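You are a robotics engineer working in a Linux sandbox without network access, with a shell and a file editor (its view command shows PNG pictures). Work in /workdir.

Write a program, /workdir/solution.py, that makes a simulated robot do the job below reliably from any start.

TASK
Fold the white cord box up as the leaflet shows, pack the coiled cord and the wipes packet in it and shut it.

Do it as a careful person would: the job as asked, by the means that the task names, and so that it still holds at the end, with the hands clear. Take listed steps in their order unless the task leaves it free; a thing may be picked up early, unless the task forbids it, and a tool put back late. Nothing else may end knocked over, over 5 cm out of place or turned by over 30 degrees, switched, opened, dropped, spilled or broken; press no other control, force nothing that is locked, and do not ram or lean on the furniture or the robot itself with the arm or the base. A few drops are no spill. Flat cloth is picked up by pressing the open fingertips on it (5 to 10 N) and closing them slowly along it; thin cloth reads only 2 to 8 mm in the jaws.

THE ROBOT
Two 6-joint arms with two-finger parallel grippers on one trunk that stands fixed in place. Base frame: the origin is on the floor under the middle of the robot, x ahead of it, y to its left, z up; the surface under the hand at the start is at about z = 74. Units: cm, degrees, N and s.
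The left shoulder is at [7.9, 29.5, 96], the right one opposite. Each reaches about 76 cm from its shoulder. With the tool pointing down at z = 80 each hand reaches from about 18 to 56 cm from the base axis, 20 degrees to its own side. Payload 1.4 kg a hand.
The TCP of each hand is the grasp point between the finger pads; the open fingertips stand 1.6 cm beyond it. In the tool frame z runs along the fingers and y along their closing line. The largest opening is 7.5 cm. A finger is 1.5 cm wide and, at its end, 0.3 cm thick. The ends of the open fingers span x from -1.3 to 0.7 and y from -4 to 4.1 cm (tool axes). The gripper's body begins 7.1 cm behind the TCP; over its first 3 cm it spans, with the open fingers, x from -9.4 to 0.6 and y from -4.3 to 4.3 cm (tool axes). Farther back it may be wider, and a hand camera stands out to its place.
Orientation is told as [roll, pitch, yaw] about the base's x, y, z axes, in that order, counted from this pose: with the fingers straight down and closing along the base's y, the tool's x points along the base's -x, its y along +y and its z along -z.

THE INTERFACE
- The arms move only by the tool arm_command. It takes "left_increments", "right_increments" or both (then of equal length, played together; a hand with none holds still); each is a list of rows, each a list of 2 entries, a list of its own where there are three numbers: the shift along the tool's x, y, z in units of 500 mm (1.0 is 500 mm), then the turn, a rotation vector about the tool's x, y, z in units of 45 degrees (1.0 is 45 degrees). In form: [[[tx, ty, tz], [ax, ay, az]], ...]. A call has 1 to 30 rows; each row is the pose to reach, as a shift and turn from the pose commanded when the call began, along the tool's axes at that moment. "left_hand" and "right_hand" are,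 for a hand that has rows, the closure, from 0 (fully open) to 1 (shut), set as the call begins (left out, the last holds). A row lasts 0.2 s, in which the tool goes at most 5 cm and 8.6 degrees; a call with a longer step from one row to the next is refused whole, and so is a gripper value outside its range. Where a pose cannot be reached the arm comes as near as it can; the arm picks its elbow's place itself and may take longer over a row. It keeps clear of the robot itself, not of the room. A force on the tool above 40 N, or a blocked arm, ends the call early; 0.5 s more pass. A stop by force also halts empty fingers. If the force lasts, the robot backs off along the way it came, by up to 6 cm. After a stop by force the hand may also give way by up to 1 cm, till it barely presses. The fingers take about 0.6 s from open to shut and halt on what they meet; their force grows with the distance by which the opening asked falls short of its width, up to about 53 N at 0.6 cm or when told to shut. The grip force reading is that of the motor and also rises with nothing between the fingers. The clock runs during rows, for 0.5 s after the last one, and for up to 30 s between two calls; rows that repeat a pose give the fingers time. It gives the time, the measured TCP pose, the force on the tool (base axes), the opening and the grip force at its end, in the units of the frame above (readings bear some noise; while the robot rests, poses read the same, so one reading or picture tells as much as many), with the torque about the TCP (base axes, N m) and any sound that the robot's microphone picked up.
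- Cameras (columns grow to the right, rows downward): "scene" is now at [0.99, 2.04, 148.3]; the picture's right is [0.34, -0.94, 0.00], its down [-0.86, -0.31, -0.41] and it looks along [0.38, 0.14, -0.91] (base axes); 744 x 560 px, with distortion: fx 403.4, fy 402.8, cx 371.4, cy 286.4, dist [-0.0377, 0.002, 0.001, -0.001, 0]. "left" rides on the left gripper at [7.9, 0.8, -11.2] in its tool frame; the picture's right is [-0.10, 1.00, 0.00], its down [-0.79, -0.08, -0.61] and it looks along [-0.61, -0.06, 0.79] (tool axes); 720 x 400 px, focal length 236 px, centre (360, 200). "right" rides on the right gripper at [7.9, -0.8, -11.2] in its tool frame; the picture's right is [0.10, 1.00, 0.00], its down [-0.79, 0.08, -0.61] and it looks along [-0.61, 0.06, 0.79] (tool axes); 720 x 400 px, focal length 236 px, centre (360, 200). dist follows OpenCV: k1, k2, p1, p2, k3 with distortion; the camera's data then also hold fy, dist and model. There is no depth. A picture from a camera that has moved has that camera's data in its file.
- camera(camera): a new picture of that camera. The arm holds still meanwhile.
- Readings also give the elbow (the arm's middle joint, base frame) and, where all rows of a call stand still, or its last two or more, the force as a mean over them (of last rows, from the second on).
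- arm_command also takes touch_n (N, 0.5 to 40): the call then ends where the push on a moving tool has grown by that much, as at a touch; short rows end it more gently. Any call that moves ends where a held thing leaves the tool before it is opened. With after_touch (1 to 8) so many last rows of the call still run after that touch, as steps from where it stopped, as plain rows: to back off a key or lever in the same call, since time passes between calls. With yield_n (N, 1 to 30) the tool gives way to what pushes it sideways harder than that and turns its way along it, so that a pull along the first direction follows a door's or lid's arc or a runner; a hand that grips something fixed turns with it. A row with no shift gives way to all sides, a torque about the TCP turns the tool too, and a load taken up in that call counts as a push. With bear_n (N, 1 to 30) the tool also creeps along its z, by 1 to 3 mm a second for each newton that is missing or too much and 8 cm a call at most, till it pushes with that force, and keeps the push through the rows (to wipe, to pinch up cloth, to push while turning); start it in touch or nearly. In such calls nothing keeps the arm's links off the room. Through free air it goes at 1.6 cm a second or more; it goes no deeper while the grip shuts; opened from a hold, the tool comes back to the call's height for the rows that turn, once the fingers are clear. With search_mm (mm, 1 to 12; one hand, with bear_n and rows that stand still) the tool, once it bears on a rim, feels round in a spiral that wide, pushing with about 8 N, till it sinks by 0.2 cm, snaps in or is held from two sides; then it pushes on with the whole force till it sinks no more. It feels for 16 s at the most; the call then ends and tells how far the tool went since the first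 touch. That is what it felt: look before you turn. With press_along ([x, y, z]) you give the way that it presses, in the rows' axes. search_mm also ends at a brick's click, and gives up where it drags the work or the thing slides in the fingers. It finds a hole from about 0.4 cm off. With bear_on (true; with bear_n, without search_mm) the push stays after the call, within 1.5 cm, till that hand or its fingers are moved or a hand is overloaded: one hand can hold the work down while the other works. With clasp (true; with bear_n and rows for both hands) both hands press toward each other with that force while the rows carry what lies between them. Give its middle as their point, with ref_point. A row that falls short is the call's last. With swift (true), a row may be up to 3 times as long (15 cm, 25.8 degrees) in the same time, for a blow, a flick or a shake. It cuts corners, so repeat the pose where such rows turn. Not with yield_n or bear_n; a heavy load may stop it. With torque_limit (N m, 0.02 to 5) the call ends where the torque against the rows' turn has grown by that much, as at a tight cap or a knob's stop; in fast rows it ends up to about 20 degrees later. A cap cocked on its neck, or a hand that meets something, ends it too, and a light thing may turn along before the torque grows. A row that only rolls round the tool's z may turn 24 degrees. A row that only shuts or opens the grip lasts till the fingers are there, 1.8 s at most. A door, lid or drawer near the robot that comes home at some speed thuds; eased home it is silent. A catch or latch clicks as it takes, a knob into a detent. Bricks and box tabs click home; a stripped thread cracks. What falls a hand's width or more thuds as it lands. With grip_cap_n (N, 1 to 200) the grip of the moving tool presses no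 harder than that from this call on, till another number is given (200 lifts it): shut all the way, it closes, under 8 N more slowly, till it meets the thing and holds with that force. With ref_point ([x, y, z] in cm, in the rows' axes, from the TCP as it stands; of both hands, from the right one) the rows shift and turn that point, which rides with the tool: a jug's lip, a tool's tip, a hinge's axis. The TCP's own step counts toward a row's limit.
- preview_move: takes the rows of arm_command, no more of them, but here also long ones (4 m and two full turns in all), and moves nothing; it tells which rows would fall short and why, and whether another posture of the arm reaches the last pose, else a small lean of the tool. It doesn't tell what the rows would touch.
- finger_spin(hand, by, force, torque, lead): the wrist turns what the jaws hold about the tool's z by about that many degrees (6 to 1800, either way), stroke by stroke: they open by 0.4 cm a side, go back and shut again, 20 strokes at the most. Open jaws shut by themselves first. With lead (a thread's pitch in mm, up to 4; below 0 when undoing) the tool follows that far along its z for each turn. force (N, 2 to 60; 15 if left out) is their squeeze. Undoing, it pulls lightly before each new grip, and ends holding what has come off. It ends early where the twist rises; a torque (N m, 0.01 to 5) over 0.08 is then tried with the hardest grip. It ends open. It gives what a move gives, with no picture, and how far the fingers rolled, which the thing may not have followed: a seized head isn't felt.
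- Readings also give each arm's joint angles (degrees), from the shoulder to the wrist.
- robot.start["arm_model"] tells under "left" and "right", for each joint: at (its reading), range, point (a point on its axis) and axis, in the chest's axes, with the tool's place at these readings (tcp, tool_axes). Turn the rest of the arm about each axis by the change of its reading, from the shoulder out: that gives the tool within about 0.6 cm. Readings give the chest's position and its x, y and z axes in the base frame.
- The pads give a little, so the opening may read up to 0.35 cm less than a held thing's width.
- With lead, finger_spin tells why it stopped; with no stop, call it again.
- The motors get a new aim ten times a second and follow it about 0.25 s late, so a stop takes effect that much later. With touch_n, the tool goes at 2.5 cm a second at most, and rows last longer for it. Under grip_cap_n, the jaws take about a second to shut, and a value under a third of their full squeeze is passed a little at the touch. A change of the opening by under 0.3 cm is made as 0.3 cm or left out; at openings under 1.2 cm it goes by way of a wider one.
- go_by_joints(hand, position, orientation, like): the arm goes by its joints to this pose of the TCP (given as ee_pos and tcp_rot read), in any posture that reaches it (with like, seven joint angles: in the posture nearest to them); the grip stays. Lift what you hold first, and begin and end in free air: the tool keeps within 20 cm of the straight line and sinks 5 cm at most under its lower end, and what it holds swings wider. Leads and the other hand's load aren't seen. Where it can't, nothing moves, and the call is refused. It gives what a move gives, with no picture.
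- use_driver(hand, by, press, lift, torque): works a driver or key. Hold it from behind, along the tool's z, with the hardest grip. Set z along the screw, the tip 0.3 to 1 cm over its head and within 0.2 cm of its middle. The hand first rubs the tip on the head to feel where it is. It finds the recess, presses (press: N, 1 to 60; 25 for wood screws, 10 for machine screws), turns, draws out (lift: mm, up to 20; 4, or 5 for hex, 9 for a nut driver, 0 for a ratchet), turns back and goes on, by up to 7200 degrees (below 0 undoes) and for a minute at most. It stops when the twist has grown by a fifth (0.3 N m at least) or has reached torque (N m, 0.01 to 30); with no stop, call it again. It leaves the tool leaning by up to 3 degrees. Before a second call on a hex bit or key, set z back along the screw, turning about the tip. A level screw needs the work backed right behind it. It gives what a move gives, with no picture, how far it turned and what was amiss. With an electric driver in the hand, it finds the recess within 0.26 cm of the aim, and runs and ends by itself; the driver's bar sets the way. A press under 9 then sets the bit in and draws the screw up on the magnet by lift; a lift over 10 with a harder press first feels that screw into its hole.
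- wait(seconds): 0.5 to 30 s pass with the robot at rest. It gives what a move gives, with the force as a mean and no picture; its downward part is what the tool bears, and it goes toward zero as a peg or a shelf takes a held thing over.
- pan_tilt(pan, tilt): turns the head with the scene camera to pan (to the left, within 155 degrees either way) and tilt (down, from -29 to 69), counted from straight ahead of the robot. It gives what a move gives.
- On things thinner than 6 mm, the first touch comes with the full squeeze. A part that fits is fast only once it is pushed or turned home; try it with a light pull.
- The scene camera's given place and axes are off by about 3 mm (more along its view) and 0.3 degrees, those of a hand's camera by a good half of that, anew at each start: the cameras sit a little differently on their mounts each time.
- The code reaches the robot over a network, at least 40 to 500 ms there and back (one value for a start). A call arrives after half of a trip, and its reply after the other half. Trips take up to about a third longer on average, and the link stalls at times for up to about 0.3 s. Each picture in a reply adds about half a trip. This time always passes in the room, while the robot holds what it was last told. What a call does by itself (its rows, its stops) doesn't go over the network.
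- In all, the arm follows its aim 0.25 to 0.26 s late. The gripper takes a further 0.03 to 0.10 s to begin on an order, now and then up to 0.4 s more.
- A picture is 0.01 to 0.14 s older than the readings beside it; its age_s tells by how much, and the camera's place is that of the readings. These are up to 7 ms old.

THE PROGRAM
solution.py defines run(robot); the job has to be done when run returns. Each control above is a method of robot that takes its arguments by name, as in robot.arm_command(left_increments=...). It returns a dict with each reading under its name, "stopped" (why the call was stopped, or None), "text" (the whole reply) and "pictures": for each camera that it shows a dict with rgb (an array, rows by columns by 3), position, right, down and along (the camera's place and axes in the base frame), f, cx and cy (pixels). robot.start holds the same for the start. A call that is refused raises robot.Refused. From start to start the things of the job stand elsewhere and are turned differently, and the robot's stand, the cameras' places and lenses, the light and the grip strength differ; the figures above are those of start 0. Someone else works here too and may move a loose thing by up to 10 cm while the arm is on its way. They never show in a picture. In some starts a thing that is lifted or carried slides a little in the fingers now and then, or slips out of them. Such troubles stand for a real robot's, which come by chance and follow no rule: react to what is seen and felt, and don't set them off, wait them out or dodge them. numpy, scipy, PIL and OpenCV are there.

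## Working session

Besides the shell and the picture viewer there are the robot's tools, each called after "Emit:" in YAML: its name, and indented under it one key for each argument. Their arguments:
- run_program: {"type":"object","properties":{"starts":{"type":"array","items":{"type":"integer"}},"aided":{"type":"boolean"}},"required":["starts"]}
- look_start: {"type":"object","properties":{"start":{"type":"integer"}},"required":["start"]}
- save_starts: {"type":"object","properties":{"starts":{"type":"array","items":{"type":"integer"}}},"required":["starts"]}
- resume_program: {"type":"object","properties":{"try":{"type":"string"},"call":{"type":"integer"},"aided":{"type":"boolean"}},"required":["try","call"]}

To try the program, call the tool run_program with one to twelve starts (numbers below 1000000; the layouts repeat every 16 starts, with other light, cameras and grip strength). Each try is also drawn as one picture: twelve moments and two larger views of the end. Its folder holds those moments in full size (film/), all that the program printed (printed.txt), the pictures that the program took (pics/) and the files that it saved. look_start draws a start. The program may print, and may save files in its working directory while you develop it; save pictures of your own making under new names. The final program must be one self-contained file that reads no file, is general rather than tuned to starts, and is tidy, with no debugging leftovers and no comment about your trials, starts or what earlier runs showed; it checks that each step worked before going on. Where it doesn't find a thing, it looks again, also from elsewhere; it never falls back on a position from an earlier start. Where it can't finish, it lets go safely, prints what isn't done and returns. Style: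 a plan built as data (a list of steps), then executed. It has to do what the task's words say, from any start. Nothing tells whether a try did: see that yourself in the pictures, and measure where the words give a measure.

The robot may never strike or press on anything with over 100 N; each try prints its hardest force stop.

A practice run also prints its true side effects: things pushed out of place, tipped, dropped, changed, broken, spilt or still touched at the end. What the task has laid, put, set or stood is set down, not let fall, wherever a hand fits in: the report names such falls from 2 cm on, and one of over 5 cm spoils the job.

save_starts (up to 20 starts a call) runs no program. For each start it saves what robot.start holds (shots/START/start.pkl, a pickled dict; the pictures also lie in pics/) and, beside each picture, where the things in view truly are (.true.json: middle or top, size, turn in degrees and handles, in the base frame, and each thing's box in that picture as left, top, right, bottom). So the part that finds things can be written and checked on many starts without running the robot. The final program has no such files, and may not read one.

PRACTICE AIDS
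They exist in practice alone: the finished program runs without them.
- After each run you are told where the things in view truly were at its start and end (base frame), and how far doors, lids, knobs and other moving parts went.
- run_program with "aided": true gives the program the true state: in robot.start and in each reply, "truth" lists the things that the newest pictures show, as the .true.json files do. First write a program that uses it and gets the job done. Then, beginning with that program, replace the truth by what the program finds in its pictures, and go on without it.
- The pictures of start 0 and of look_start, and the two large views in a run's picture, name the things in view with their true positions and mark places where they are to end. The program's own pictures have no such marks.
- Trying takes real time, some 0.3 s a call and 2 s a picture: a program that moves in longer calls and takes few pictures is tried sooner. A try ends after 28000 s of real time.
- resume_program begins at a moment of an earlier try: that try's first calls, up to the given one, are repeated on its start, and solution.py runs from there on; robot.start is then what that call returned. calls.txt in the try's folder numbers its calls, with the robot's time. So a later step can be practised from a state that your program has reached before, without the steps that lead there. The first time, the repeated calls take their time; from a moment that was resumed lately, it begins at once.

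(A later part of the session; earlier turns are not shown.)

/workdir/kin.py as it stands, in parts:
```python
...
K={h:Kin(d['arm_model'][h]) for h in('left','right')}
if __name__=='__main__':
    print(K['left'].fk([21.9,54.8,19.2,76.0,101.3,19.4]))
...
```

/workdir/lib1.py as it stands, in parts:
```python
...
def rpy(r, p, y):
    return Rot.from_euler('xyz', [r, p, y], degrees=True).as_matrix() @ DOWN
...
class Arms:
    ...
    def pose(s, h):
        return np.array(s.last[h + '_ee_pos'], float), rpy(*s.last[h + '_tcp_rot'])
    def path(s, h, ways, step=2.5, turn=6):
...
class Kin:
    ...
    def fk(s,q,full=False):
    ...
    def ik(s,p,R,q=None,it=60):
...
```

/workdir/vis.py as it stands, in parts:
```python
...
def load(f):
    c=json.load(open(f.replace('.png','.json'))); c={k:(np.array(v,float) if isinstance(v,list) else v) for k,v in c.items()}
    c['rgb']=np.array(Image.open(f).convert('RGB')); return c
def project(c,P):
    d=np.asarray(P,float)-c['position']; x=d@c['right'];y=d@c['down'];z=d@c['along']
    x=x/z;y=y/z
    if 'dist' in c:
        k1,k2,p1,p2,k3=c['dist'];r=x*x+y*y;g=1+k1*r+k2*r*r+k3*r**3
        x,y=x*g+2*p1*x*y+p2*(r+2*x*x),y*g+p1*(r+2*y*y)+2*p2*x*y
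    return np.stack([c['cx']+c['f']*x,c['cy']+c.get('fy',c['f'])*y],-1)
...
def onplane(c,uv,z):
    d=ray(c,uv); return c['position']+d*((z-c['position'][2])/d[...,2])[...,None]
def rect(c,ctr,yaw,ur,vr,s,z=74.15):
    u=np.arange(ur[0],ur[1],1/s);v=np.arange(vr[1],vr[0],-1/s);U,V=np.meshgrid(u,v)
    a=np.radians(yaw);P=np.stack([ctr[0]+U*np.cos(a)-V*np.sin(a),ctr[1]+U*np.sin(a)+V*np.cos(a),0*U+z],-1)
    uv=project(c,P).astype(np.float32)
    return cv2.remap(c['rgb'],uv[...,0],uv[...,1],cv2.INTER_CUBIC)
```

Emit:
run_program:
  starts: [4,7]
  aided: true

```text
start 4: the program ran to its end; ended at 206 s after 215 calls; force stops 0; side effects: none; picture: runs/007_start4/film.png
truly, at the start (base frame, cm): white cord box middle [37.6, 4.7, 74.1], turned -91.0 degrees; coiled cord middle [48.0, 26.0, 74.8], turned 103.0 degrees; white cord box inside top [37.8, 4.7, 74.3], turned -91.0 degrees; wipes packet middle [33.4, -21.0, 74.8], turned 142.0 degrees; white cord box right front ear middle [28.6, -6.0, 74.1], turned to -0.0 degrees (shut 90.0, open 0.0); white cord box right side middle [37.5, -6.1, 74.1], turned to -0.0 degrees (shut 90.0, open 0.0); white cord box right back ear middle [46.0, -6.1, 74.1], turned to 0.0 degrees (shut 90.0, open 0.0); white cord box front wall middle [29.0, 4.8, 74.1], turned to -0.0 degrees (shut 90.0, open 0.0); white cord box left front ear middle [28.9, 15.5, 74.1], turned to -0.0 degrees (shut 90.0, open 0.0); white cord box wall top middle [26.3, 4.8, 74.1], turned to -0.0 degrees (shut 90.0, open 0.0); white cord box inner wall middle [23.6, 4.8, 74.1], turned to 0.0 degrees (shut 90.0, open 0.0); white cord box left side middle [37.7, 15.5, 74.1], turned to -0.0 degrees (shut 90.0, open 0.0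); white cord box back wall middle [46.2, 4.6, 74.1], turned to -0.0 degrees (shut 90.0, open 0.0); white cord box right lid wing middle [54.5, -5.2, 74.1], turned to 0.0 degrees (shut 90.0, open 0.0); white cord box left back ear middle [46.3, 15.3, 74.1], turned to 0.0 degrees (shut 90.0, open 0.0); white cord box lid middle [54.3, 4.5, 74.1], turned to -0.0 degrees (shut 90.0, open 0.0)
truly, at the end (base frame, cm): white cord box middle [37.6, 4.7, 74.1], turned -91.0 degrees; coiled cord middle [48.0, 26.0, 74.8], turned 103.0 degrees; white cord box inside top [37.8, 4.7, 74.3], turned -91.0 degrees; wipes packet middle [33.4, -21.0, 74.8], turned 142.0 degrees; orange patch cord middle [34.3, -41.0, 74.2]; blue patch cord middle [33.9, -50.4, 74.2]; orange plug middle [47.9, -38.6, 74.5], turned -90.0 degrees; white cord box left front ear middle [28.9, 15.5, 74.1], turned to -0.0 degrees (shut 90.0, open 0.0); orange plug middle [47.9, -43.4, 74.5], turned -90.0 degrees; white cord box left side middle [37.7, 15.5, 74.1], turned to -0.0 degrees (shut 90.0, open 0.0); blue plug middle [47.5, -48.0, 74.5], turned -90.0 degrees; blue plug middle [47.5, -52.8, 74.5], turned -90.0 degrees; white cord box left back ear middle [46.3, 15.3, 74.1], turned to 0.0 degrees (shut 90.0, open 0.0); teal plug middle [47.9, -57.4, 74.5], turned -90.0 degrees; white cord box right front ear middle [28.6, -6.0, 74.1], turned to -0.0 degrees (shut 90.0, open 0.0); white cord box right side middle [37.5, -6.1, 74.1], turned to -0.0 degrees (shut 90.0, open 0.0)
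truly, parts that move: white cord box right front ear turns from 90 (shut) to 0 (open) degrees: -0 at the start, -0 to -0 on the way, -0 at the end; white cord box right side turns from 90 (shut) to 0 (open) degrees: -0 at the start, -0 to -0 on the way, -0 at the end; white cord box right back ear turns from 90 (shut) to 0 (open) degrees: 0 at the start, 0 to 0 on the way, 0 at the end; white cord box front wall turns from 90 (shut) to 0 (open) degrees: -0 at the start, -0 to -0 on the way, -0 at the end; white cord box left front ear turns from 90 (shut) to 0 (open) degrees: -0 at the start, -0 to -0 on the way, -0 at the end; white cord box wall top turns from 90 (shut) to 0 (open) degrees: -0 at the start, -0 to -0 on the way, -0 at the end; white cord box inner wall turns from 90 (shut) to 0 (open) degrees: 0 at the start, 0 to 0 on the way, 0 at the end; white cord box left side turns from 90 (shut) to 0 (open) degrees: -0 at the start, -0 to -0 on the way, -0 at the end

start 7: the program ran to its end; ended at 248 s after 215 calls; force stops 0; side effects: none; picture: runs/007_start7/film.png
truly, at the start (base frame, cm): white cord box middle [37.6, 4.2, 74.1], turned -90.0 degrees; coiled cord middle [31.8, 30.9, 74.8], turned -27.0 degrees; white cord box inside top [37.8, 4.2, 74.3], turned -90.0 degrees; wipes packet middle [41.3, -20.3, 74.8], turned -118.0 degrees; white cord box right front ear middle [28.8, -6.5, 74.1], turned to -0.0 degrees (shut 90.0, open 0.0); white cord box right side middle [37.6, -6.5, 74.1], turned to -0.0 degrees (shut 90.0, open 0.0); white cord box front wall middle [29.0, 4.2, 74.1], turned to -0.0 degrees (shut 90.0, open 0.0); white cord box wall top middle [26.3, 4.2, 74.1], turned to -0.0 degrees (shut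 90.0, open 0.0); white cord box right back ear middle [46.2, -6.5, 74.1], turned to 0.0 degrees (shut 90.0, open 0.0); white cord box inner wall middle [23.6, 4.2, 74.1], turned to 0.0 degrees (shut 90.0, open 0.0); white cord box left front ear middle [28.7, 15.0, 74.1], turned to -0.0 degrees (shut 90.0, open 0.0); white cord box back wall middle [46.2, 4.2, 74.1], turned to -0.0 degrees (shut 90.0, open 0.0); white cord box left side middle [37.6, 15.0, 74.1], turned to -0.0 degrees (shut 90.0, open 0.0); white cord box right lid wing middle [54.6, -5.4, 74.1], turned to 0.0 degrees (shut 90.0, open 0.0); white cord box lid middle [54.3, 4.3, 74.1], turned to -0.0 degrees (shut 90.0, open 0.0); white cord box left back ear middle [46.1, 15.0, 74.1], turned to 0.0 degrees (shut 90.0, open 0.0)
truly, at the end (base frame, cm): white cord box middle [37.6, 4.2, 74.1], turned -90.0 degrees; coiled cord middle [31.8, 30.9, 74.8], turned -27.0 degrees; white cord box inside top [37.7, 4.2, 74.3], turned -90.0 degrees; wipes packet middle [41.3, -20.3, 74.8], turned -118.0 degrees; orange patch cord middle [34.3, -36.0, 74.2]; blue patch cord middle [33.9, -45.4, 74.2]; orange plug middle [47.9, -33.6, 74.5], turned -90.0 degrees; orange plug middle [47.9, -38.4, 74.5], turned -90.0 degrees; blue plug middle [47.5, -43.0, 74.5], turned -90.0 degrees; white cord box left front ear middle [28.7, 15.0, 74.2], turned to -0.0 degrees (shut 90.0, open 0.0); white cord box left side middle [37.6, 15.0, 74.2], turned to 0.0 degrees (shut 90.0, open 0.0); teal plug middle [47.9, -52.4, 74.5], turned -90.0 degrees; white cord box left back ear middle [46.1, 15.0, 74.2], turned to 0.0 degrees (shut 90.0, open 0.0); white cord box right front ear middle [28.7, -6.5, 74.2], turned to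 0.0 degrees (shut 90.0, open 0.0); white cord box right side middle [37.6, -6.5, 74.2], turned to 0.0 degrees (shut 90.0, open 0.0); light source middle [61.8, -46.0, 78.6], turned -90.0 degrees
truly, parts that move: white cord box right front ear turns from 90 (shut) to 0 (open) degrees: -0 at the start, -0 to -0 on the way, 0 at the end; white cord box right side turns from 90 (shut) to 0 (open) degrees: -0 at the start, -0 to -0 on the way, 0 at the end; white cord box front wall turns from 90 (shut) to 0 (open) degrees: -0 at the start, -0 to -0 on the way, 0 at the end; white cord box wall top turns from 90 (shut) to 0 (open) degrees: -0 at the start, -0 to -0 on the way, -0 at the end; white cord box right back ear turns from 90 (shut) to 0 (open) degrees: 0 at the start, 0 to 0 on the way, 0 at the end; white cord box inner wall turns from 90 (shut) to 0 (open) degrees: 0 at the start, 0 to 0 on the way, -0 at the end; white cord box left front ear turns from 90 (shut) to 0 (open) degrees: -0 at the start, -0 to -0 on the way, -0 at the end; white cord box back wall turns from 90 (shut) to 0 (open) degrees: -0 at the start, -0 to -0 on the way, 0 at the end
```

```bash
cd /workdir; cat > ba.py <<'E'
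import pickle,numpy as np,cv2
from vis import *
from scipy.spatial.transform import Rotation as Rot
from scipy.optimize import least_squares
from scipy.ndimage import map_coordinates
np.set_printoptions(precision=2,suppress=True,linewidth=200)
# half outline (v>0), counter-clockwise seen from above when mirrored
H=[(26.55,0),(26.55,6.3),(22.5,7.5),(22.5,7.95),(21.85,7.95),(20.55,11.9),(16.1,11.9),(14.3,11.1),(12.6,9.7),(11.7,7.95),(10.92,7.95),(10.92,8.3),(6.23,8.3),(5.9,8.42),(5.9,8.7),(11.55,8.7),(11.55,11.9),(9.5,13.0),(5.9,13.0),(5.9,13.12),(-5.92,13.12),(-5.92,13.0),(-9.9,13.0),(-11.85,11.9),(-11.85,8.7),(-5.92,8.7),(-5.92,8.42),(-6.27,8.5),(-11,8.5),(-11,8.15),(-11.68,8.15),(-16.15,7.9),(-16.15,6.25),(-16.45,6.1),(-16.45,3.1),(-16.15,2.95),(-16.15,0)]
def samples(H,step=0.4):
    P=[];N=[];I=[]
    for s in (1,-1):
        for i in range(len(H)-1):
            a=np.array(H[i]);b=np.array(H[i+1]);L=np.linalg.norm(b-a)
            if L<1: continue
            if i in(11,12,14,24,27): continue
            n=int(L/step);t=(np.arange(n)+.5)/n;t=t[(t*L>0.25)&((1-t)*L>0.25)]
            d=(b-a)/L
            for x in t: P.append((a+(b-a)*x)*[1,s]);N.append(np.array([d[1],-d[0]])*[1,s]);I.append(i)
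    return np.array(P),np.array(N),np.array(I)
def moved(c,x):
    c=dict(c);R=Rot.from_rotvec(x[:3]).as_matrix()
    piv=c.get('pivot',c['position'])
    for k in('right','down','along'): c[k]=R@c[k]
    c['position']=piv+R@(c['position']-piv)+x[3:]; return c
def edges(c,P3,N3,rad):
    g=c['g'];uv=project(c,P3);n=project(c,P3+0.05*N3)-uv
    T3=np.cross(N3,[0,0,1]);t=project(c,P3+0.05*T3)-uv;t/=np.linalg.norm(t,axis=1)[:,None]
    m=np.c_[t[:,1],-t[:,0]];m*=np.sign((m*n).sum(1))[:,None]
    s=np.arange(-rad-4,rad+4.01,0.5);X=uv[:,None]+m[:,None]*s[None,:,None]
    ok=(X[...,0].min(1)>1)&(X[...,0].max(1)<g.shape[1]-2)&(X[...,1].min(1)>1)&(X[...,1].max(1)<g.shape[0]-2)
    pr=lambda im:map_coordinates(im,[X[...,1],X[...,0]],order=1,mode='nearest')
    G=pr(g);W=pr(c['white']);B=pr(c['mat'])
    D=(G[:,6:-10]-G[:,10:-6])*(W[:,2:-14]>.5)*(B[:,14:-2]>.5)
    k=D.argmax(1);r=np.arange(len(k));ok&=D[r,k]>15
    off=np.zeros(len(k))
    for i in np.where(ok)[0]:
        w=G[i,k[i]+2:k[i]+15];d=np.maximum(w[:-1]-w[1:],0)**2;off[i]=(d*(s[k[i]+2:k[i]+14]+.25)).sum()/d.sum()
    return uv+m*off[:,None],m,ok
def prep(c):
    im=c['rgb'].astype(np.float32);c['g']=im[...,2]*.5+im[...,1]*.5
    b=cv2.GaussianBlur(im,(0,0),0.8);wb=np.percentile(b.reshape(-1,3),95,axis=0);b=b/wb
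    c['mat']=((b[...,0]>1.2*b[...,2])&(b[...,0]>0.2)&(b[...,1]<0.75)).astype(np.float32);c['white']=(b.min(2)>0.6).astype(np.float32)
def fit(c,P3,N3,rads=(30,20,10,5,3,2)):
    x=np.zeros(6)
    for rad in rads:
        e,m,ok=edges(moved(c,x),P3,N3,rad)
        f=lambda x:np.r_[((project(moved(c,x),P3[ok])-e[ok])*m[ok]).sum(1),x[:3]*10,x[3:]*.5]
        x=least_squares(f,x,loss='cauchy',f_scale=max(0.4,rad/5)).x
    return x,f(x)[:-6],ok,e,m
if __name__=='__main__':
  out=[]
  for run,ctr,yaw in (('007_start4',(37.62,4.70),-0.6),('007_start7',(37.63,4.22),0.1)):
    D=pickle.load(open(f'runs/{run}/log.pkl','rb'))
    P,N,I=samples(H);Rz=Rot.from_euler('z',yaw,degrees=True).as_matrix()
    P3=np.c_[P,0*P[:,0]]@Rz.T+[*ctr,74.2];N3=np.c_[N,0*P[:,0]]@Rz.T
    for k,e in enumerate(D['log']):
        if 'pic' not in e: continue
        c=e['pic'];prep(c);c['pivot']=np.array(e['r'][e['h']+'_ee_pos'])
        x,res,ok,E,m=fit(c,P3,N3)
        from lib0 import rpy
        R=rpy(*e['r'][e['h']+'_tcp_rot'])
        print(k,e['h'],e['bad'],ok.sum(),'rms %.2f'%np.sqrt(np.mean(np.minimum(res**2,4))),'rot(tool)',np.degrees(R.T@x[:3]),'dp',x[3:])
        out.append((run,k,x,ok,E,m))
  pickle.dump(out,open('fits.pkl','wb'))
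E
python3 ba.py | awk 'NR<=42 || NR%3==0'
```

```text
0 left False 127 rms 0.23 rot(tool) [-1.75  2.77  3.29] dp [ 0.36  0.2  -0.48]
1 left False 111 rms 0.40 rot(tool) [-2.65  1.52  5.17] dp [ 0.56  0.71 -0.07]
4 left False 72 rms 0.34 rot(tool) [-3.86  1.33  4.8 ] dp [0.46 0.57 0.  ]
6 left False 63 rms 0.18 rot(tool) [-4.3   1.46  4.12] dp [ 0.17  0.18 -0.36]
7 left False 119 rms 0.28 rot(tool) [-1.35  3.51  4.27] dp [0.79 0.47 0.13]
10 left False 119 rms 0.28 rot(tool) [-1.38  3.61  4.44] dp [0.82 0.47 0.23]
12 left False 99 rms 0.41 rot(tool) [-3.52  0.65  4.16] dp [ 0.08  0.4  -0.78]
13 left False 117 rms 0.29 rot(tool) [-3.63  0.86  4.31] dp [ 0.14  0.51 -0.93]
16 left False 118 rms 0.33 rot(tool) [-3.53  0.79  4.59] dp [ 0.18  0.37 -0.84]
18 left False 83 rms 0.30 rot(tool) [-3.37  0.82  4.85] dp [ 0.49  0.91 -0.38]
19 left False 99 rms 0.33 rot(tool) [-3.69  1.9   4.5 ] dp [ 0.58  0.52 -0.71]
22 left False 96 rms 0.38 rot(tool) [-3.48  1.76  4.38] dp [ 0.58  0.52 -0.64]
24 left False 134 rms 0.37 rot(tool) [-3.55 -0.57  5.59] dp [ 0.18  0.75 -0.67]
25 left False 128 rms 0.44 rot(tool) [-2.1   2.79  4.82] dp [0.81 0.71 0.04]
28 left False 123 rms 0.42 rot(tool) [-1.87  2.86  5.24] dp [ 0.64  0.5  -0.01]
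30 left False 138 rms 0.42 rot(tool) [-3.1  -1.47  5.67] dp [ 0.25  0.84 -0.23]
31 left False 120 rms 0.28 rot(tool) [-2.1   2.88  3.87] dp [ 0.38  0.15 -0.22]
34 left False 118 rms 0.26 rot(tool) [-1.97  2.74  3.54] dp [ 0.37  0.3  -0.33]
36 left False 119 rms 0.41 rot(tool) [-1.81  3.22  4.95] dp [0.89 0.52 0.32]
37 left False 144 rms 0.44 rot(tool) [-0.93  3.67  4.43] dp [ 0.66  0.82 -0.39]
40 left False 141 rms 0.42 rot(tool) [-0.97  3.52  4.51] dp [ 0.7   0.79 -0.29]
42 right False 132 rms 0.35 rot(tool) [ 2.59  0.31 -3.75] dp [ 0.34 -0.88 -0.49]
43 right False 155 rms 0.33 rot(tool) [ 0.77  2.87 -2.68] dp [ 0.32 -0.96 -0.67]
46 right False 153 rms 0.34 rot(tool) [ 0.43  2.77 -2.66] dp [ 0.4  -0.93 -0.58]
48 right False 77 rms 0.16 rot(tool) [ 0.48  2.06 -1.14] dp [ 0.96 -1.22 -0.28]
49 right False 106 rms 0.25 rot(tool) [ 1.65  2.2  -3.23] dp [ 0.19 -0.83 -0.41]
52 right False 114 rms 0.19 rot(tool) [ 1.63  2.13 -3.18] dp [ 0.24 -0.82 -0.49]
54 right False 129 rms 0.44 rot(tool) [ 1.53  2.38 -2.31] dp [ 0.72 -1.24 -0.33]
55 right False 156 rms 0.43 rot(tool) [ 0.87  2.59 -1.75] dp [ 0.4  -0.95 -0.7 ]
58 right False 153 rms 0.46 rot(tool) [ 0.71  2.5  -1.77] dp [ 0.42 -0.86 -0.6 ]
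60 right False 139 rms 0.31 rot(tool) [ 1.55  1.86 -3.14] dp [ 0.1  -0.53 -0.3 ]
61 right False 125 rms 0.29 rot(tool) [ 1.82  1.93 -2.98] dp [ 0.29 -0.9  -0.41]
64 right False 122 rms 0.26 rot(tool) [ 2.    1.94 -2.93] dp [ 0.25 -0.81 -0.41]
66 right False 148 rms 0.24 rot(tool) [ 0.86  2.49 -1.88] dp [ 0.12 -0.66 -0.4 ]
67 right False 158 rms 0.41 rot(tool) [ 0.38  2.68 -1.91] dp [ 0.68 -1.1  -0.31]
70 right False 159 rms 0.42 rot(tool) [ 0.37  2.76 -1.99] dp [ 0.75 -1.19 -0.32]
72 right False 111 rms 0.39 rot(tool) [ 2.7   0.64 -3.32] dp [-0.05 -0.41 -0.32]
73 right False 106 rms 0.27 rot(tool) [ 2.03  1.63 -2.29] dp [ 0.18 -0.62 -0.6 ]
76 right False 104 rms 0.18 rot(tool) [ 1.95  1.6  -2.22] dp [ 0.23 -0.7  -0.6 ]
78 right False 132 rms 0.34 rot(tool) [ 2.6   0.89 -2.7 ] dp [ 0.37 -0.94 -1.11]
79 right False 146 rms 0.26 rot(tool) [ 2.56  0.52 -3.61] dp [ 0.49 -1.03 -0.45]
82 right False 145 rms 0.30 rot(tool) [ 2.65  0.49 -3.55] dp [ 0.52 -1.07 -0.39]
4 left False 98 rms 0.24 rot(tool) [ 2.63 -0.39 -0.74] dp [ 0.57  0.28 -0.62]
10 left False 113 rms 0.23 rot(tool) [ 1.11 -2.12 -0.2 ] dp [ 0.71 -0.3  -0.28]
16 left False 123 rms 0.36 rot(tool) [2.08 0.33 0.09] dp [0.43 0.27 0.26]
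22 left False 100 rms 0.26 rot(tool) [1.82 0.11 0.23] dp [ 1.03 -0.   -0.  ]
28 left False 139 rms 0.36 rot(tool) [ 1.76 -1.51 -0.44] dp [ 0.55 -0.29 -0.58]
34 left False 142 rms 0.18 rot(tool) [ 1.73 -2.19  0.28] dp [ 0.55 -0.14  0.06]
40 left False 142 rms 0.42 rot(tool) [ 1.13 -1.71 -0.17] dp [ 0.55 -0.17 -0.26]
46 right False 150 rms 0.35 rot(tool) [ 1.76 -1.35 -1.79] dp [ 0.15  0.53 -0.13]
52 right False 134 rms 0.21 rot(tool) [ 0.87 -2.34 -1.49] dp [ 0.27  0.45 -0.27]
58 right False 149 rms 0.51 rot(tool) [ 2.05 -1.01 -2.05] dp [ 0.01  0.61 -0.38]
64 right False 125 rms 0.30 rot(tool) [ 1.09 -2.5  -1.55] dp [ 0.17  0.61 -0.27]
70 right False 153 rms 0.45 rot(tool) [ 2.39 -0.87 -1.62] dp [ 0.22  0.42 -0.4 ]
76 right False 113 rms 0.30 rot(tool) [ 0.56 -2.28 -1.97] dp [ 0.26  0.39 -0.4 ]
82 right False 147 rms 0.25 rot(tool) [-0.72 -2.75 -0.95] dp [ 0.34  0.4  -0.25]
```

```bash
cd /workdir; cat > ba2.py <<'E'
from ba import *
fits=pickle.load(open('fits.pkl','rb'))
Ds={r:pickle.load(open(f'runs/{r}/log.pkl','rb')) for r in('007_start4','007_start7')}
geo={'007_start4':((37.62,4.70),-0.6),'007_start7':((37.63,4.22),0.1)}
P,N,I=samples(H)
# per-segment mean offsets at both ends
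acc={}
ims=[]
for run,k,x,ok,E,m in fits:
    c=moved(dict(Ds[run]['log'][k]['pic'],pivot=np.array(Ds[run]['log'][k]['r'][Ds[run]['log'][k]['h']+'_ee_pos'])),x)
    ctr,yaw=geo[run];Rz=Rot.from_euler('z',yaw,degrees=True).as_matrix()
    Q=(onplane(c,E,74.2)-[*ctr,0])@Rz
    d=((Q[:,:2]-P)*N).sum(1); view=(c['position']-[*ctr,0])@Rz
    facing=((view[:2]-P)*N).sum(1)/(view[2]-74.2)
    for i in np.where(ok)[0]: acc.setdefault(I[i],[]).append((*np.abs(P[i]),d[i],facing[i]))
    if run=='007_start4' and k<42:
        prep(c);im=rect(c,ctr,yaw,(-18,28),(-14.5,14.5),30,74.2).astype(float)
        c2=dict(c,rgb=np.dstack([np.maximum(c['mat'],c['white'])]*3).astype(np.float32));c2['rgb']=cv2.erode(cv2.morphologyEx(c2['rgb'],cv2.MORPH_CLOSE,np.ones((7,7))),np.ones((5,5)))
        w=np.clip(rect(c2,ctr,yaw,(-18,28),(-14.5,14.5),30,74.2),0,1)
        U,V=np.meshgrid(np.arange(-18,28,1/30),np.arange(14.5,-14.5,-1/30));w*=(1/((U-view[0])**2+(V-view[1])**2+(view[2]-74)**2)**3)[...,None]
        ims.append((im*w,w))
for i,a in sorted(acc.items()):
    a=np.array(a);t=np.linalg.norm(a[:,:2]-np.abs(H[i]),axis=1);A=np.c_[t*0+1,t-t.mean(),np.maximum(a[:,3],0),np.maximum(-a[:,3],0)]
    print(H[i],H[i+1],len(a),'med %.2f'%np.median(a[:,2]),least_squares(lambda x:np.r_[A@x-a[:,2],x[2:]*.3],np.zeros(4),loss='cauchy',f_scale=.05).x)
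im=(sum(a for a,b in ims)/(1e-30+sum(b for a,b in ims))).clip(0,255).astype(np.uint8).copy()
for s in(1,-1):
    for p in H: cv2.circle(im,(int(round((p[0]+18)*30)),int(round((14.5-s*p[1])*30))),2,(255,0,0),-1)
Image.fromarray(im).save('v/a.png')
E
python3 ba2.py
```

```text
(26.55, 0) (26.55, 6.3) 1076 med -0.02 [ 0.    0.    0.   -0.01]
(26.55, 6.3) (22.5, 7.5) 688 med 0.03 [ 0.04  0.   -0.08 -0.01]
(21.85, 7.95) (20.55, 11.9) 725 med 0.03 [ 0.07 -0.05  0.   -0.02]
(20.55, 11.9) (16.1, 11.9) 900 med -0.01 [-0.01  0.   -0.04 -0.01]
(16.1, 11.9) (14.3, 11.1) 230 med -0.03 [-0.03 -0.05  0.02 -0.  ]
(14.3, 11.1) (12.6, 9.7) 364 med 0.02 [0.01 0.07 0.03 0.02]
(12.6, 9.7) (11.7, 7.95) 160 med 0.17 [0.16 0.   0.01 0.  ]
(11.55, 8.7) (11.55, 11.9) 761 med -0.01 [-0.02 -0.    0.    0.01]
(11.55, 11.9) (9.5, 13.0) 361 med 0.00 [-0.   -0.03  0.    0.01]
(9.5, 13.0) (5.9, 13.0) 641 med -0.06 [-0.06 -0.01  0.03 -0.  ]
(5.9, 13.12) (-5.92, 13.12) 3225 med 0.01 [ 0.    0.   -0.    0.01]
(-5.92, 13.0) (-9.9, 13.0) 466 med -0.04 [-0.03  0.01 -0.03 -0.01]
(-9.9, 13.0) (-11.85, 11.9) 135 med 0.01 [-0.03  0.05  0.    0.03]
(-11.85, 11.9) (-11.85, 8.7) 248 med 0.00 [ 0.   -0.    0.    0.01]
(-11.68, 8.15) (-16.15, 7.9) 321 med 0.00 [-0.01  0.   -0.01  0.02]
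(-16.15, 7.9) (-16.15, 6.25) 51 med -0.04 [-0.08  0.01 -0.    0.06]
(-16.45, 6.1) (-16.45, 3.1) 92 med -0.01 [-0.03  0.01  0.    0.03]
(-16.15, 2.95) (-16.15, 0) 87 med -0.00 [-0. -0.  0. -0.]
```

View /workdir/v/a.png

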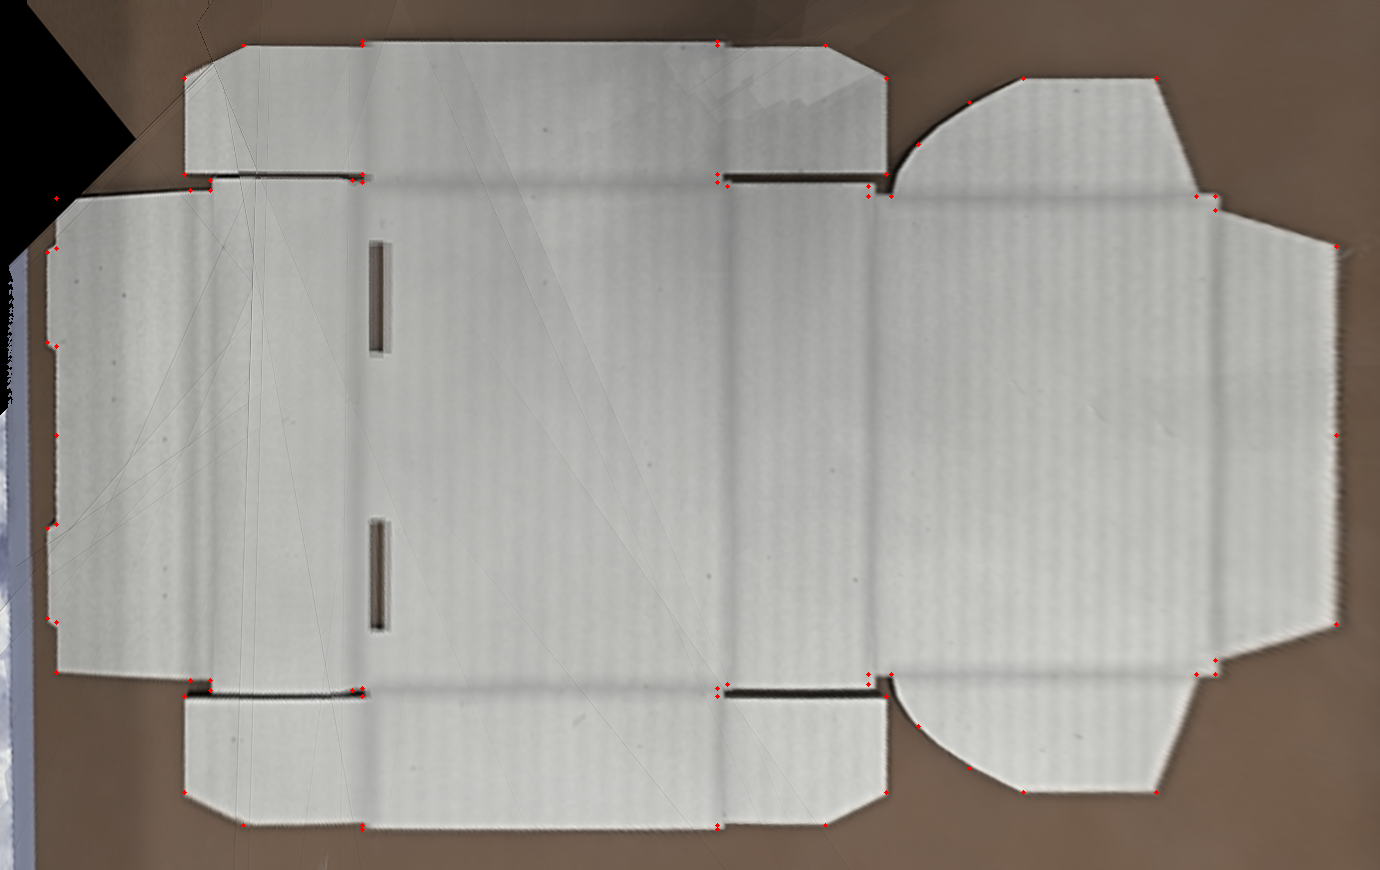

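```bash
cd /workdir; cat > err.py <<'E'
import pickle,numpy as np
from lib1 import *
np.set_printoptions(precision=2,suppress=True,linewidth=200)
fits=pickle.load(open('fits.pkl','rb'))
Ds={r:pickle.load(open(f'runs/{r}/log.pkl','rb')) for r in('007_start4','007_start7')}
data={}
for run,k,x,ok,E,m in fits:
    e=Ds[run]['log'][k];h=e['h'];K=Kin(Ds[run]['model'][h]);r=e['r']
    p=np.array(r[h+'_ee_pos']);R=rpy(*r[h+'_tcp_rot']);q0=np.array(r[h+'_joint angles'])[[0,1,3,4,5,6]]
    q=K.ik(p,R,q0)[0];pt=p+x[3:];Rt=Rot.from_rotvec(x[:3]).as_matrix()@R
    qt=K.ik(pt,Rt,q)[0];qc=K.ik(*e['cmd'],q)[0]
    data.setdefault((run,h),[]).append((q,qt,qc,pt,Rt,p,R,K))
if __name__=='__main__':
  for key,d in data.items():
    print(key)
    if key==('007_start4','left'):
        for q,qt,qc,*_ in d: print(q.round(0),'true-read',qt-q,'cmd-read',qc-q)
    A=np.array([qt-q for q,qt,*_ in d]);print('mean',A.mean(0),'sd',A.std(0))
    A=np.array([qc-q for q,qt,qc,*_ in d]);print('cmd-read',A.min(0),A.max(0))
E
python3 err.py
```

```text
('007_start4', 'left')
[  6.  34. 110.  27.  53.  -2.] true-read [ 0.84  2.33 -4.1   4.43  2.07 -4.18] cmd-read [ 0.46  1.25 -1.09 -0.66 -1.09  0.46]
[26. 52. 64. 64. 87. 29.] true-read [-0.03  4.32 -7.59  5.82  1.69 -5.3 ] cmd-read [ 0.14  1.68 -1.54  0.98  0.59  0.73]
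[29. 53. 67. 64. 87. 31.] true-read [ 0.48  4.49 -7.97  6.5   2.69 -4.41] cmd-read [ 0.11 -1.07  0.32 -0.41  0.01  0.43]
[18. 43. 97. 34. 66. 31.] true-read [ 1.23  2.74 -5.45  5.81  3.18 -4.16] cmd-read [-0.25 -1.34  0.56 -0.92 -1.08 -0.04]
[ 19.  43.  88.  58.  70. -16.] true-read [ 0.46  3.51 -6.32  5.72  2.31 -4.77] cmd-read [ 0.34 -0.7  -0.86  0.64  0.68 -0.55]
[ 19.  42.  87.  59.  72. -16.] true-read [ 0.47  3.63 -6.7   6.06  2.36 -4.87] cmd-read [ 0.51 -0.23 -0.28 -0.76  0.65  0.82]
[ 15.  33. 117.  15.  66.  52.] true-read [ 0.45  2.55 -4.03  4.66  1.88 -4.99] cmd-read [ 0.02 -1.31  0.36 -0.6   0.51  0.64]
[ 16.  28. 120.   1.  79.  50.] true-read [ 0.35  2.37 -3.75  4.63  1.98 -4.55] cmd-read [ 0.38 -1.21  0.58 -1.    0.55 -0.67]
[ 16.  29. 120.  -1.  79.  49.] true-read [ 0.56  2.19 -3.82  4.71  2.12 -4.62] cmd-read [-0.22  1.07  0.59 -0.88 -0.36 -0.11]
[ 28.  36. 100.  37.  81.  49.] true-read [-0.39  3.06 -4.89  4.93  1.69 -5.71] cmd-read [ 0.32  1.44 -1.11  0.59  0.48 -0.3 ]
[ 25.  25. 119.  17.  72.  36.] true-read [ 0.28  3.41 -5.23  5.49  2.15 -5.31] cmd-read [-0.43 -1.29  0.6  -0.71 -0.87 -0.7 ]
[ 24.  26. 119.  17.  70.  35.] true-read [ 0.24  3.13 -4.94  5.26  2.07 -5.26] cmd-read [ 0.03 -0.06  0.24 -0.24  0.32  0.39]
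[ 30.  25. 110.  20.  98.  71.] true-read [-0.07  2.64 -3.9   4.39  1.81 -5.15] cmd-read [ 0.37  0.39 -0.68  0.6   0.65  0.75]
[32. 45. 73. 63. 85.  2.] true-read [-0.05  3.8  -6.39  5.36  2.13 -5.04] cmd-read [ 0.45  1.32 -1.06  0.65 -0.5  -0.37]
[32. 47. 71. 62. 85.  0.] true-read [ 0.28  3.86 -6.55  5.45  1.98 -5.14] cmd-read [-0.24  1.36 -1.02  0.67 -0.61 -0.61]
[ 34.  37.  87.  55. 100.  83.] true-read [-0.26  3.1  -4.66  4.38  1.95 -5.39] cmd-read [ 0.38 -1.63  0.79  0.41  0.66  0.58]
[ 12.  34. 102.  43.  59.  -2.] true-read [ 1.05  2.63 -4.62  4.55  2.28 -4.24] cmd-read [-0.41  1.22 -1.06  0.99 -1.02 -0.78]
[ 12.  33. 103.  40.  57.  -1.] true-read [ 0.74  2.53 -4.28  4.37  2.17 -4.29] cmd-read [-0.02  0.42 -0.76  0.67 -0.39  0.46]
[28. 43. 83. 62. 84. -5.] true-read [ 0.22  3.74 -6.59  5.78  2.2  -4.99] cmd-read [ 0.35  1.18 -0.95  0.85  0.67 -0.69]
[ 32.  39.  88.  42.  76. -12.] true-read [-0.17  3.25 -5.    5.16  1.83 -5.35] cmd-read [ 0.51 -1.65  0.85 -0.85 -0.7  -0.61]
[ 32.  38.  89.  39.  76. -12.] true-read [-0.18  3.06 -5.03  5.26  1.79 -5.41] cmd-read [ 0.49  1.19 -0.97 -0.73 -0.22  0.17]
mean [ 0.31  3.16 -5.32  5.18  2.11 -4.91] sd [0.42 0.64 1.23 0.61 0.34 0.45]
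cmd-read [-0.43 -1.65 -1.54 -1.   -1.09 -0.78] [0.51 1.68 0.85 0.99 0.68 0.82]
('007_start4', 'right')
mean [-0.73  2.61 -3.89  4.12  0.5  -3.79] sd [0.32 1.13 2.45 1.47 0.21 0.26]
cmd-read [-0.35 -1.63 -1.68 -0.93 -1.04 -0.76] [0.37 1.6  0.95 1.02 0.79 0.91]
('007_start7', 'left')
mean [-1.1   0.22  0.57 -2.2  -1.93 -0.45] sd [0.4  0.47 0.89 0.69 0.26 0.53]
cmd-read [-0.57 -1.35 -1.29 -1.37 -1.06 -1.07] [0.39 1.4  1.35 0.89 0.68 1.12]
('007_start7', 'right')
mean [ 1.2  -0.18  0.83 -2.3   2.35 -0.26] sd [0.17 0.15 0.16 0.16 0.15 0.2 ]
cmd-read [-0.38 -1.64 -1.7  -1.08 -1.16 -0.95] [0.4  1.61 0.91 1.05 0.97 0.95]
```

```bash
cd /workdir; cat > err2.py <<'E'
from err import *
from scipy.optimize import least_squares
def grav(K,q):
    p,R,Ps,As=K.fk(q,True)
    # point masses
    ms=[(1.4,(Ps[1]+Ps[2])/2,1),(1.0,(Ps[2]+Ps[3])/2,2),(0.45,Ps[4],3),(0.4,Ps[5],4),(0.7,(Ps[5]*0.7+p*0.3),5)]
    t=np.zeros(6)
    for m,c,j in ms:
        for i in range(j+1): t[i]+=As[i]@np.cross((c-Ps[i])/100,[0,0,-9.81*m])
    return t
parts={'off':6,'tool':6,'base':6,'len':2,'grav':6,'load':6,'gain':6,'sin':12,'rot':3,'bl':6}
def pred(x,use,K,q,qc):
    X={};i=0
    for u in use: X[u]=x[i:i+parts[u]];i+=parts[u]
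    q2=q.copy()
    if 'off' in X:q2=q2+X['off']
    if 'grav' in X:q2=q2+X['grav']*grav(K,q)*0.3
    if 'load' in X:q2=q2+X['load']*(qc-q)*.3
    if 'bl' in X:q2=q2+X['bl']*np.tanh(grav(K,q)*5)*.3
    if 'gain' in X:q2=q2+X['gain']*(q-[20,35,90,45,80,20])*.02
    if 'sin' in X:q2=q2+X['sin'][:6]*np.sin(np.radians(q))+X['sin'][6:]*np.cos(np.radians(q))
    p,R,Ps,As=K.fk(q2,True)
    if 'len' in X:p=p+X['len'][0]*.3*(Ps[2]-Ps[1])/26+X['len'][1]*.3*(Ps[3]-Ps[2])/26
    if 'tool' in X:p=p+R@X['tool'][3:]*.3;R=R@Rot.from_rotvec(X['tool'][:3],degrees=True).as_matrix()
    if 'rot' in X:R=R@Rot.from_rotvec(X['rot'],degrees=True).as_matrix()
    if 'base' in X:B=Rot.from_rotvec(X['base'][:3]*.5,degrees=True).as_matrix();p=Ps[0]+B@(p-Ps[0])+X['base'][3:]*.3;R=B@R
    return p,R
def res(x,use,d):
    o=[]
    for q,qt,qc,pt,Rt,p,R,K in d:
        pp,RR=pred(x,use,K,q,qc);o.append(np.r_[pp-pt,Rot.from_matrix(RR@Rt.T).as_rotvec(degrees=True)*.25])
    return np.array(o)
if __name__=='__main__':
 for use in (['off'],['tool'],['off','tool'],['off','base'],['off','len'],['off','grav'],['off','load'],['off','gain'],['off','tool','base'],['off','tool','grav'],['off','tool','load'],['off','tool','gain'],['off','tool','base','grav','load','gain','len']):
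    print(use)
    for key,d in data.items():
        n=sum(parts[u] for u in use)
        x=least_squares(lambda x:np.r_[res(x,use,d).ravel(),x*.03],np.zeros(n),loss='soft_l1',f_scale=.1).x
        r=res(x,use,d);print('   pos',r[:,:3].std(0),'rot',r[:,3:].std(0)*4, x if n<=18 and len(use)>1 and 'tool' in use else '')
E
python3 err2.py
```

```text
['off']
   pos [0.32 0.23 0.12] rot [0.34 0.21 0.16] 
   pos [0.24 0.23 0.11] rot [0.22 0.19 0.17] 
   pos [0.15 0.28 0.13] rot [0.22 0.23 0.24] 
   pos [0.11 0.1  0.06] rot [0.14 0.12 0.16] 
['tool']
   pos [0.17 0.27 0.33] rot [0.85 1.26 0.49] 
   pos [0.31 0.33 0.19] rot [0.66 0.84 0.5 ] 
   pos [0.12 0.11 0.26] rot [0.38 1.18 0.54] 
   pos [0.15 0.12 0.19] rot [1.18 0.42 0.33] 
['off', 'tool']
   pos [0.27 0.23 0.15] rot [0.33 0.2  0.15] [ 0.47  2.28 -3.7   4.18  1.92 -2.55 -0.28  0.17  2.16 -0.96  0.85 -0.01]
   pos [0.23 0.2  0.13] rot [0.17 0.18 0.21] [-0.85  2.05 -2.28  2.72  0.93 -1.8  -0.32  0.5  -1.99  0.21  0.49 -0.73]
   pos [0.16 0.09 0.12] rot [0.23 0.19 0.2 ] [-1.2  -0.95  1.78 -2.26 -2.25 -0.29 -0.39  0.02  0.27 -1.44  0.05  1.48]
   pos [0.09 0.08 0.06] rot [0.16 0.1  0.15] [ 1.1  -0.3   0.98 -2.14  2.26 -0.16 -0.01 -0.14 -0.24 -0.27  0.33  0.24]
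['off', 'base']
   pos [0.12 0.12 0.07] rot [0.33 0.19 0.19] 
   pos [0.09 0.2  0.06] rot [0.14 0.09 0.13] 
   pos [0.14 0.28 0.09] rot [0.22 0.24 0.18] 
   pos [0.09 0.08 0.05] rot [0.13 0.1  0.12] 
['off', 'len']
   pos [0.13 0.25 0.12] rot [0.34 0.22 0.16] 
   pos [0.14 0.27 0.09] rot [0.23 0.19 0.17] 
   pos [0.14 0.28 0.12] rot [0.22 0.23 0.24] 
   pos [0.11 0.09 0.06] rot [0.14 0.12 0.16] 
['off', 'grav']
   pos [0.19 0.19 0.15] rot [0.47 0.32 0.16] 
   pos [0.2  0.24 0.08] rot [0.32 0.18 0.16] 
   pos [0.15 0.26 0.12] rot [0.24 0.21 0.24] 
   pos [0.1  0.09 0.06] rot [0.14 0.12 0.16] 
['off', 'load']
   pos [0.28 0.21 0.12] rot [0.31 0.2  0.17] 
   pos [0.15 0.17 0.1 ] rot [0.22 0.21 0.21] 
   pos [0.17 0.25 0.13] rot [0.25 0.22 0.23] 
   pos [0.08 0.07 0.06] rot [0.13 0.11 0.12] 
['off', 'gain']
   pos [0.12 0.14 0.14] rot [0.39 0.29 0.31] 
   pos [0.13 0.17 0.09] rot [0.29 0.31 0.2 ] 
   pos [0.14 0.24 0.12] rot [0.28 0.21 0.23] 
   pos [0.1  0.07 0.06] rot [0.13 0.1  0.14] 
['off', 'tool', 'base']
   pos [0.11 0.12 0.08] rot [0.33 0.17 0.17] [ 0.58 -0.17  1.04  2.31  1.67 -2.34 -0.21 -0.1   2.15 -0.32  0.42 -0.62  0.39 -0.51 -0.29  5.8  -1.2  -0.45]
   pos [0.07 0.11 0.05] rot [0.17 0.1  0.14] [-0.04  0.75  1.02  2.52  0.1  -1.52 -0.13  0.07 -1.46  0.83 -0.18 -0.95  0.85 -3.31 -0.02  5.58  1.44 -2.65]
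   pos [0.13 0.09 0.08] rot [0.21 0.16 0.16] [-0.81  0.87  0.63 -1.87 -2.87 -0.17 -0.32  0.07  0.06 -1.58  0.41  1.7   0.52 -2.83  0.4  -0.8   0.67  0.16]
   pos [0.07 0.07 0.04] rot [0.15 0.09 0.12] [ 0.51  0.73  0.41 -1.44  1.77 -0.29 -0.18  0.05 -0.38 -0.49  0.37 -0.17  0.47 -2.71  0.25 -0.87  0.87 -1.74]
['off', 'tool', 'grav']
   pos [0.18 0.19 0.14] rot [0.45 0.28 0.16] [ 0.31  3.53 -3.99  3.57  2.54 -2.48  0.03  0.52  2.35 -0.55  0.27 -0.26 -0.   -0.37  0.16  3.15 -6.64 -0.47]
   pos [0.2  0.2  0.07] rot [0.26 0.13 0.2 ] [-0.89  3.85 -1.67  2.75  1.06 -1.82 -0.37  0.51 -2.04  0.64  0.54 -1.01 -0.   -0.43 -0.77  1.06 -2.9  -0.46]
   pos [0.12 0.09 0.1 ] rot [0.23 0.22 0.21] [-1.05 -2.04  0.39 -2.17 -2.05 -0.23 -0.27  0.07  0.14 -1.45  0.38  1.64  0.    0.33  0.92  0.56 -0.53  0.3 ]
   pos [0.09 0.08 0.06] rot [0.16 0.08 0.15] [ 1.07 -0.84  0.85 -1.97  2.15 -0.16 -0.06 -0.22 -0.26 -0.33  0.38  0.58 -0.    0.13  0.07  0.47  2.83  0.37]
['off', 'tool', 'load']
   pos [0.22 0.2  0.15] rot [0.29 0.18 0.22] [ 0.58  2.61 -3.81  4.08  2.   -2.54 -0.14  0.13  2.21 -1.02  0.7  -0.6  -2.69 -0.06  0.27 -0.58 -0.08 -0.09]
   pos [0.13 0.13 0.12] rot [0.19 0.16 0.21] [-0.8   2.37 -2.64  2.66  0.86 -1.85 -0.2   0.54 -1.86  0.34  0.01 -1.12 -4.07 -0.32 -0.21 -0.62  0.09 -0.91]
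   pos [0.17 0.08 0.11] rot [0.24 0.18 0.19] [-1.18 -0.82  1.72 -2.26 -2.18 -0.27 -0.3   0.02  0.29 -1.36 -0.06  1.3  -0.86  0.1   0.41  0.15  0.14 -0.26]
   pos [0.07 0.05 0.06] rot [0.15 0.09 0.12] [ 1.07 -0.21  0.86 -2.07  2.26 -0.16 -0.06 -0.21 -0.24 -0.28  0.31  0.13 -1.73 -0.08 -0.24 -0.24 -0.52 -0.29]
['off', 'tool', 'gain']
   pos [0.11 0.13 0.11] rot [0.37 0.18 0.4 ] [ 0.5   3.3  -4.07  3.67  2.11 -2.51  0.    0.15  2.41 -0.56  0.21 -1.71 -2.3  -1.01  0.01 -0.39  0.32 -0.1 ]
   pos [0.12 0.09 0.08] rot [0.2  0.15 0.24] [ 0.17  3.16 -3.13  2.85  0.93 -1.79 -0.42  0.27 -1.87  0.38  0.2  -2.13 -2.56 -0.47  0.59  0.4  -0.13 -0.31]
   pos [0.11 0.08 0.12] rot [0.21 0.15 0.19] [-0.93 -0.93  2.05 -2.59 -2.01 -0.19 -0.24  0.11  0.08 -1.56  0.43  1.12 -0.12 -0.88 -1.28 -0.89  0.22 -0.18]
   pos [0.08 0.06 0.06] rot [0.18 0.07 0.12] [ 1.39 -0.22  0.91 -1.91  2.29 -0.15 -0.16 -0.42 -0.26 -0.59  0.44  0.11 -0.81 -0.01 -0.14 -0.05 -0.83 -0.01]
['off', 'tool', 'base', 'grav', 'load', 'gain', 'len']
   pos [0.09 0.07 0.06] rot [0.31 0.13 0.15] 
   pos [0.03 0.03 0.03] rot [0.07 0.04 0.11] 
   pos [0.11 0.05 0.06] rot [0.17 0.12 0.14] 
   pos [0.05 0.04 0.03] rot [0.09 0.06 0.08] 
```

```bash
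cd /workdir; python3 - <<'E'
from vis import *
from lib1 import *
D=pickle.load(open('runs/007_start4/log.pkl','rb'))
e=D['log'][0];c=e['pic'];p=np.array(e['r']['left_ee_pos']);R=rpy(*e['r']['left_tcp_rot'])
ct=dict(c,position=R.T@(c['position']-p),right=R.T@c['right'],down=R.T@c['down'],along=R.T@c['along'])
print(ct['position'],ct['right'],ct['down'],ct['along'])
e=D['log'][42];c=e['pic'];p=np.array(e['r']['right_ee_pos']);R=rpy(*e['r']['right_tcp_rot'])
cr=dict(c,position=R.T@(c['position']-p),right=R.T@c['right'],down=R.T@c['down'],along=R.T@c['along'])
print(cr['position'],cr['right'],cr['down'],cr['along'])
out=[]
for rgb in (ct['rgb'],load('runs/005_start4/pics/012_left.png')['rgb']):
    s=45;Y,Z=np.meshgrid(np.arange(-8,8,1/s),np.arange(-9,3,1/s))
    uv=project(ct,np.stack([0*Y+0.65,Y,Z],-1)).astype(np.float32)
    im=cv2.remap(rgb,uv[...,0],uv[...,1],cv2.INTER_CUBIC); im=(255*(im/255.)**0.55).astype(np.uint8);g=im.copy()
    for y in range(-8,8): cv2.line(g,((y+8)*s,0),((y+8)*s,12*s),(255,255,0) if y%4==0 else (0,120,255),1)
    for z in range(-9,3): cv2.line(g,(0,(z+9)*s),(16*s,(z+9)*s),(255,255,0) if z%4==0 else (0,120,255),1)
    out.append(cv2.addWeighted(im,.6,g,.4,0))
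Image.fromarray(np.hstack(out)).save('v/a.png')
E
```

```text
[  7.92338816   0.83665808 -11.13957465] [-9.92499488e-02  9.95059900e-01  5.66480850e-05] [-0.78701934 -0.07837879 -0.61181169] [-0.60885052 -0.06076483  0.79092092]
[  7.93105786  -0.87321419 -11.27405066] [0.09558818 0.99540336 0.00119097] [-0.78644131  0.07630067 -0.61283939] [-0.61009855  0.05772249  0.7901993 ]
```

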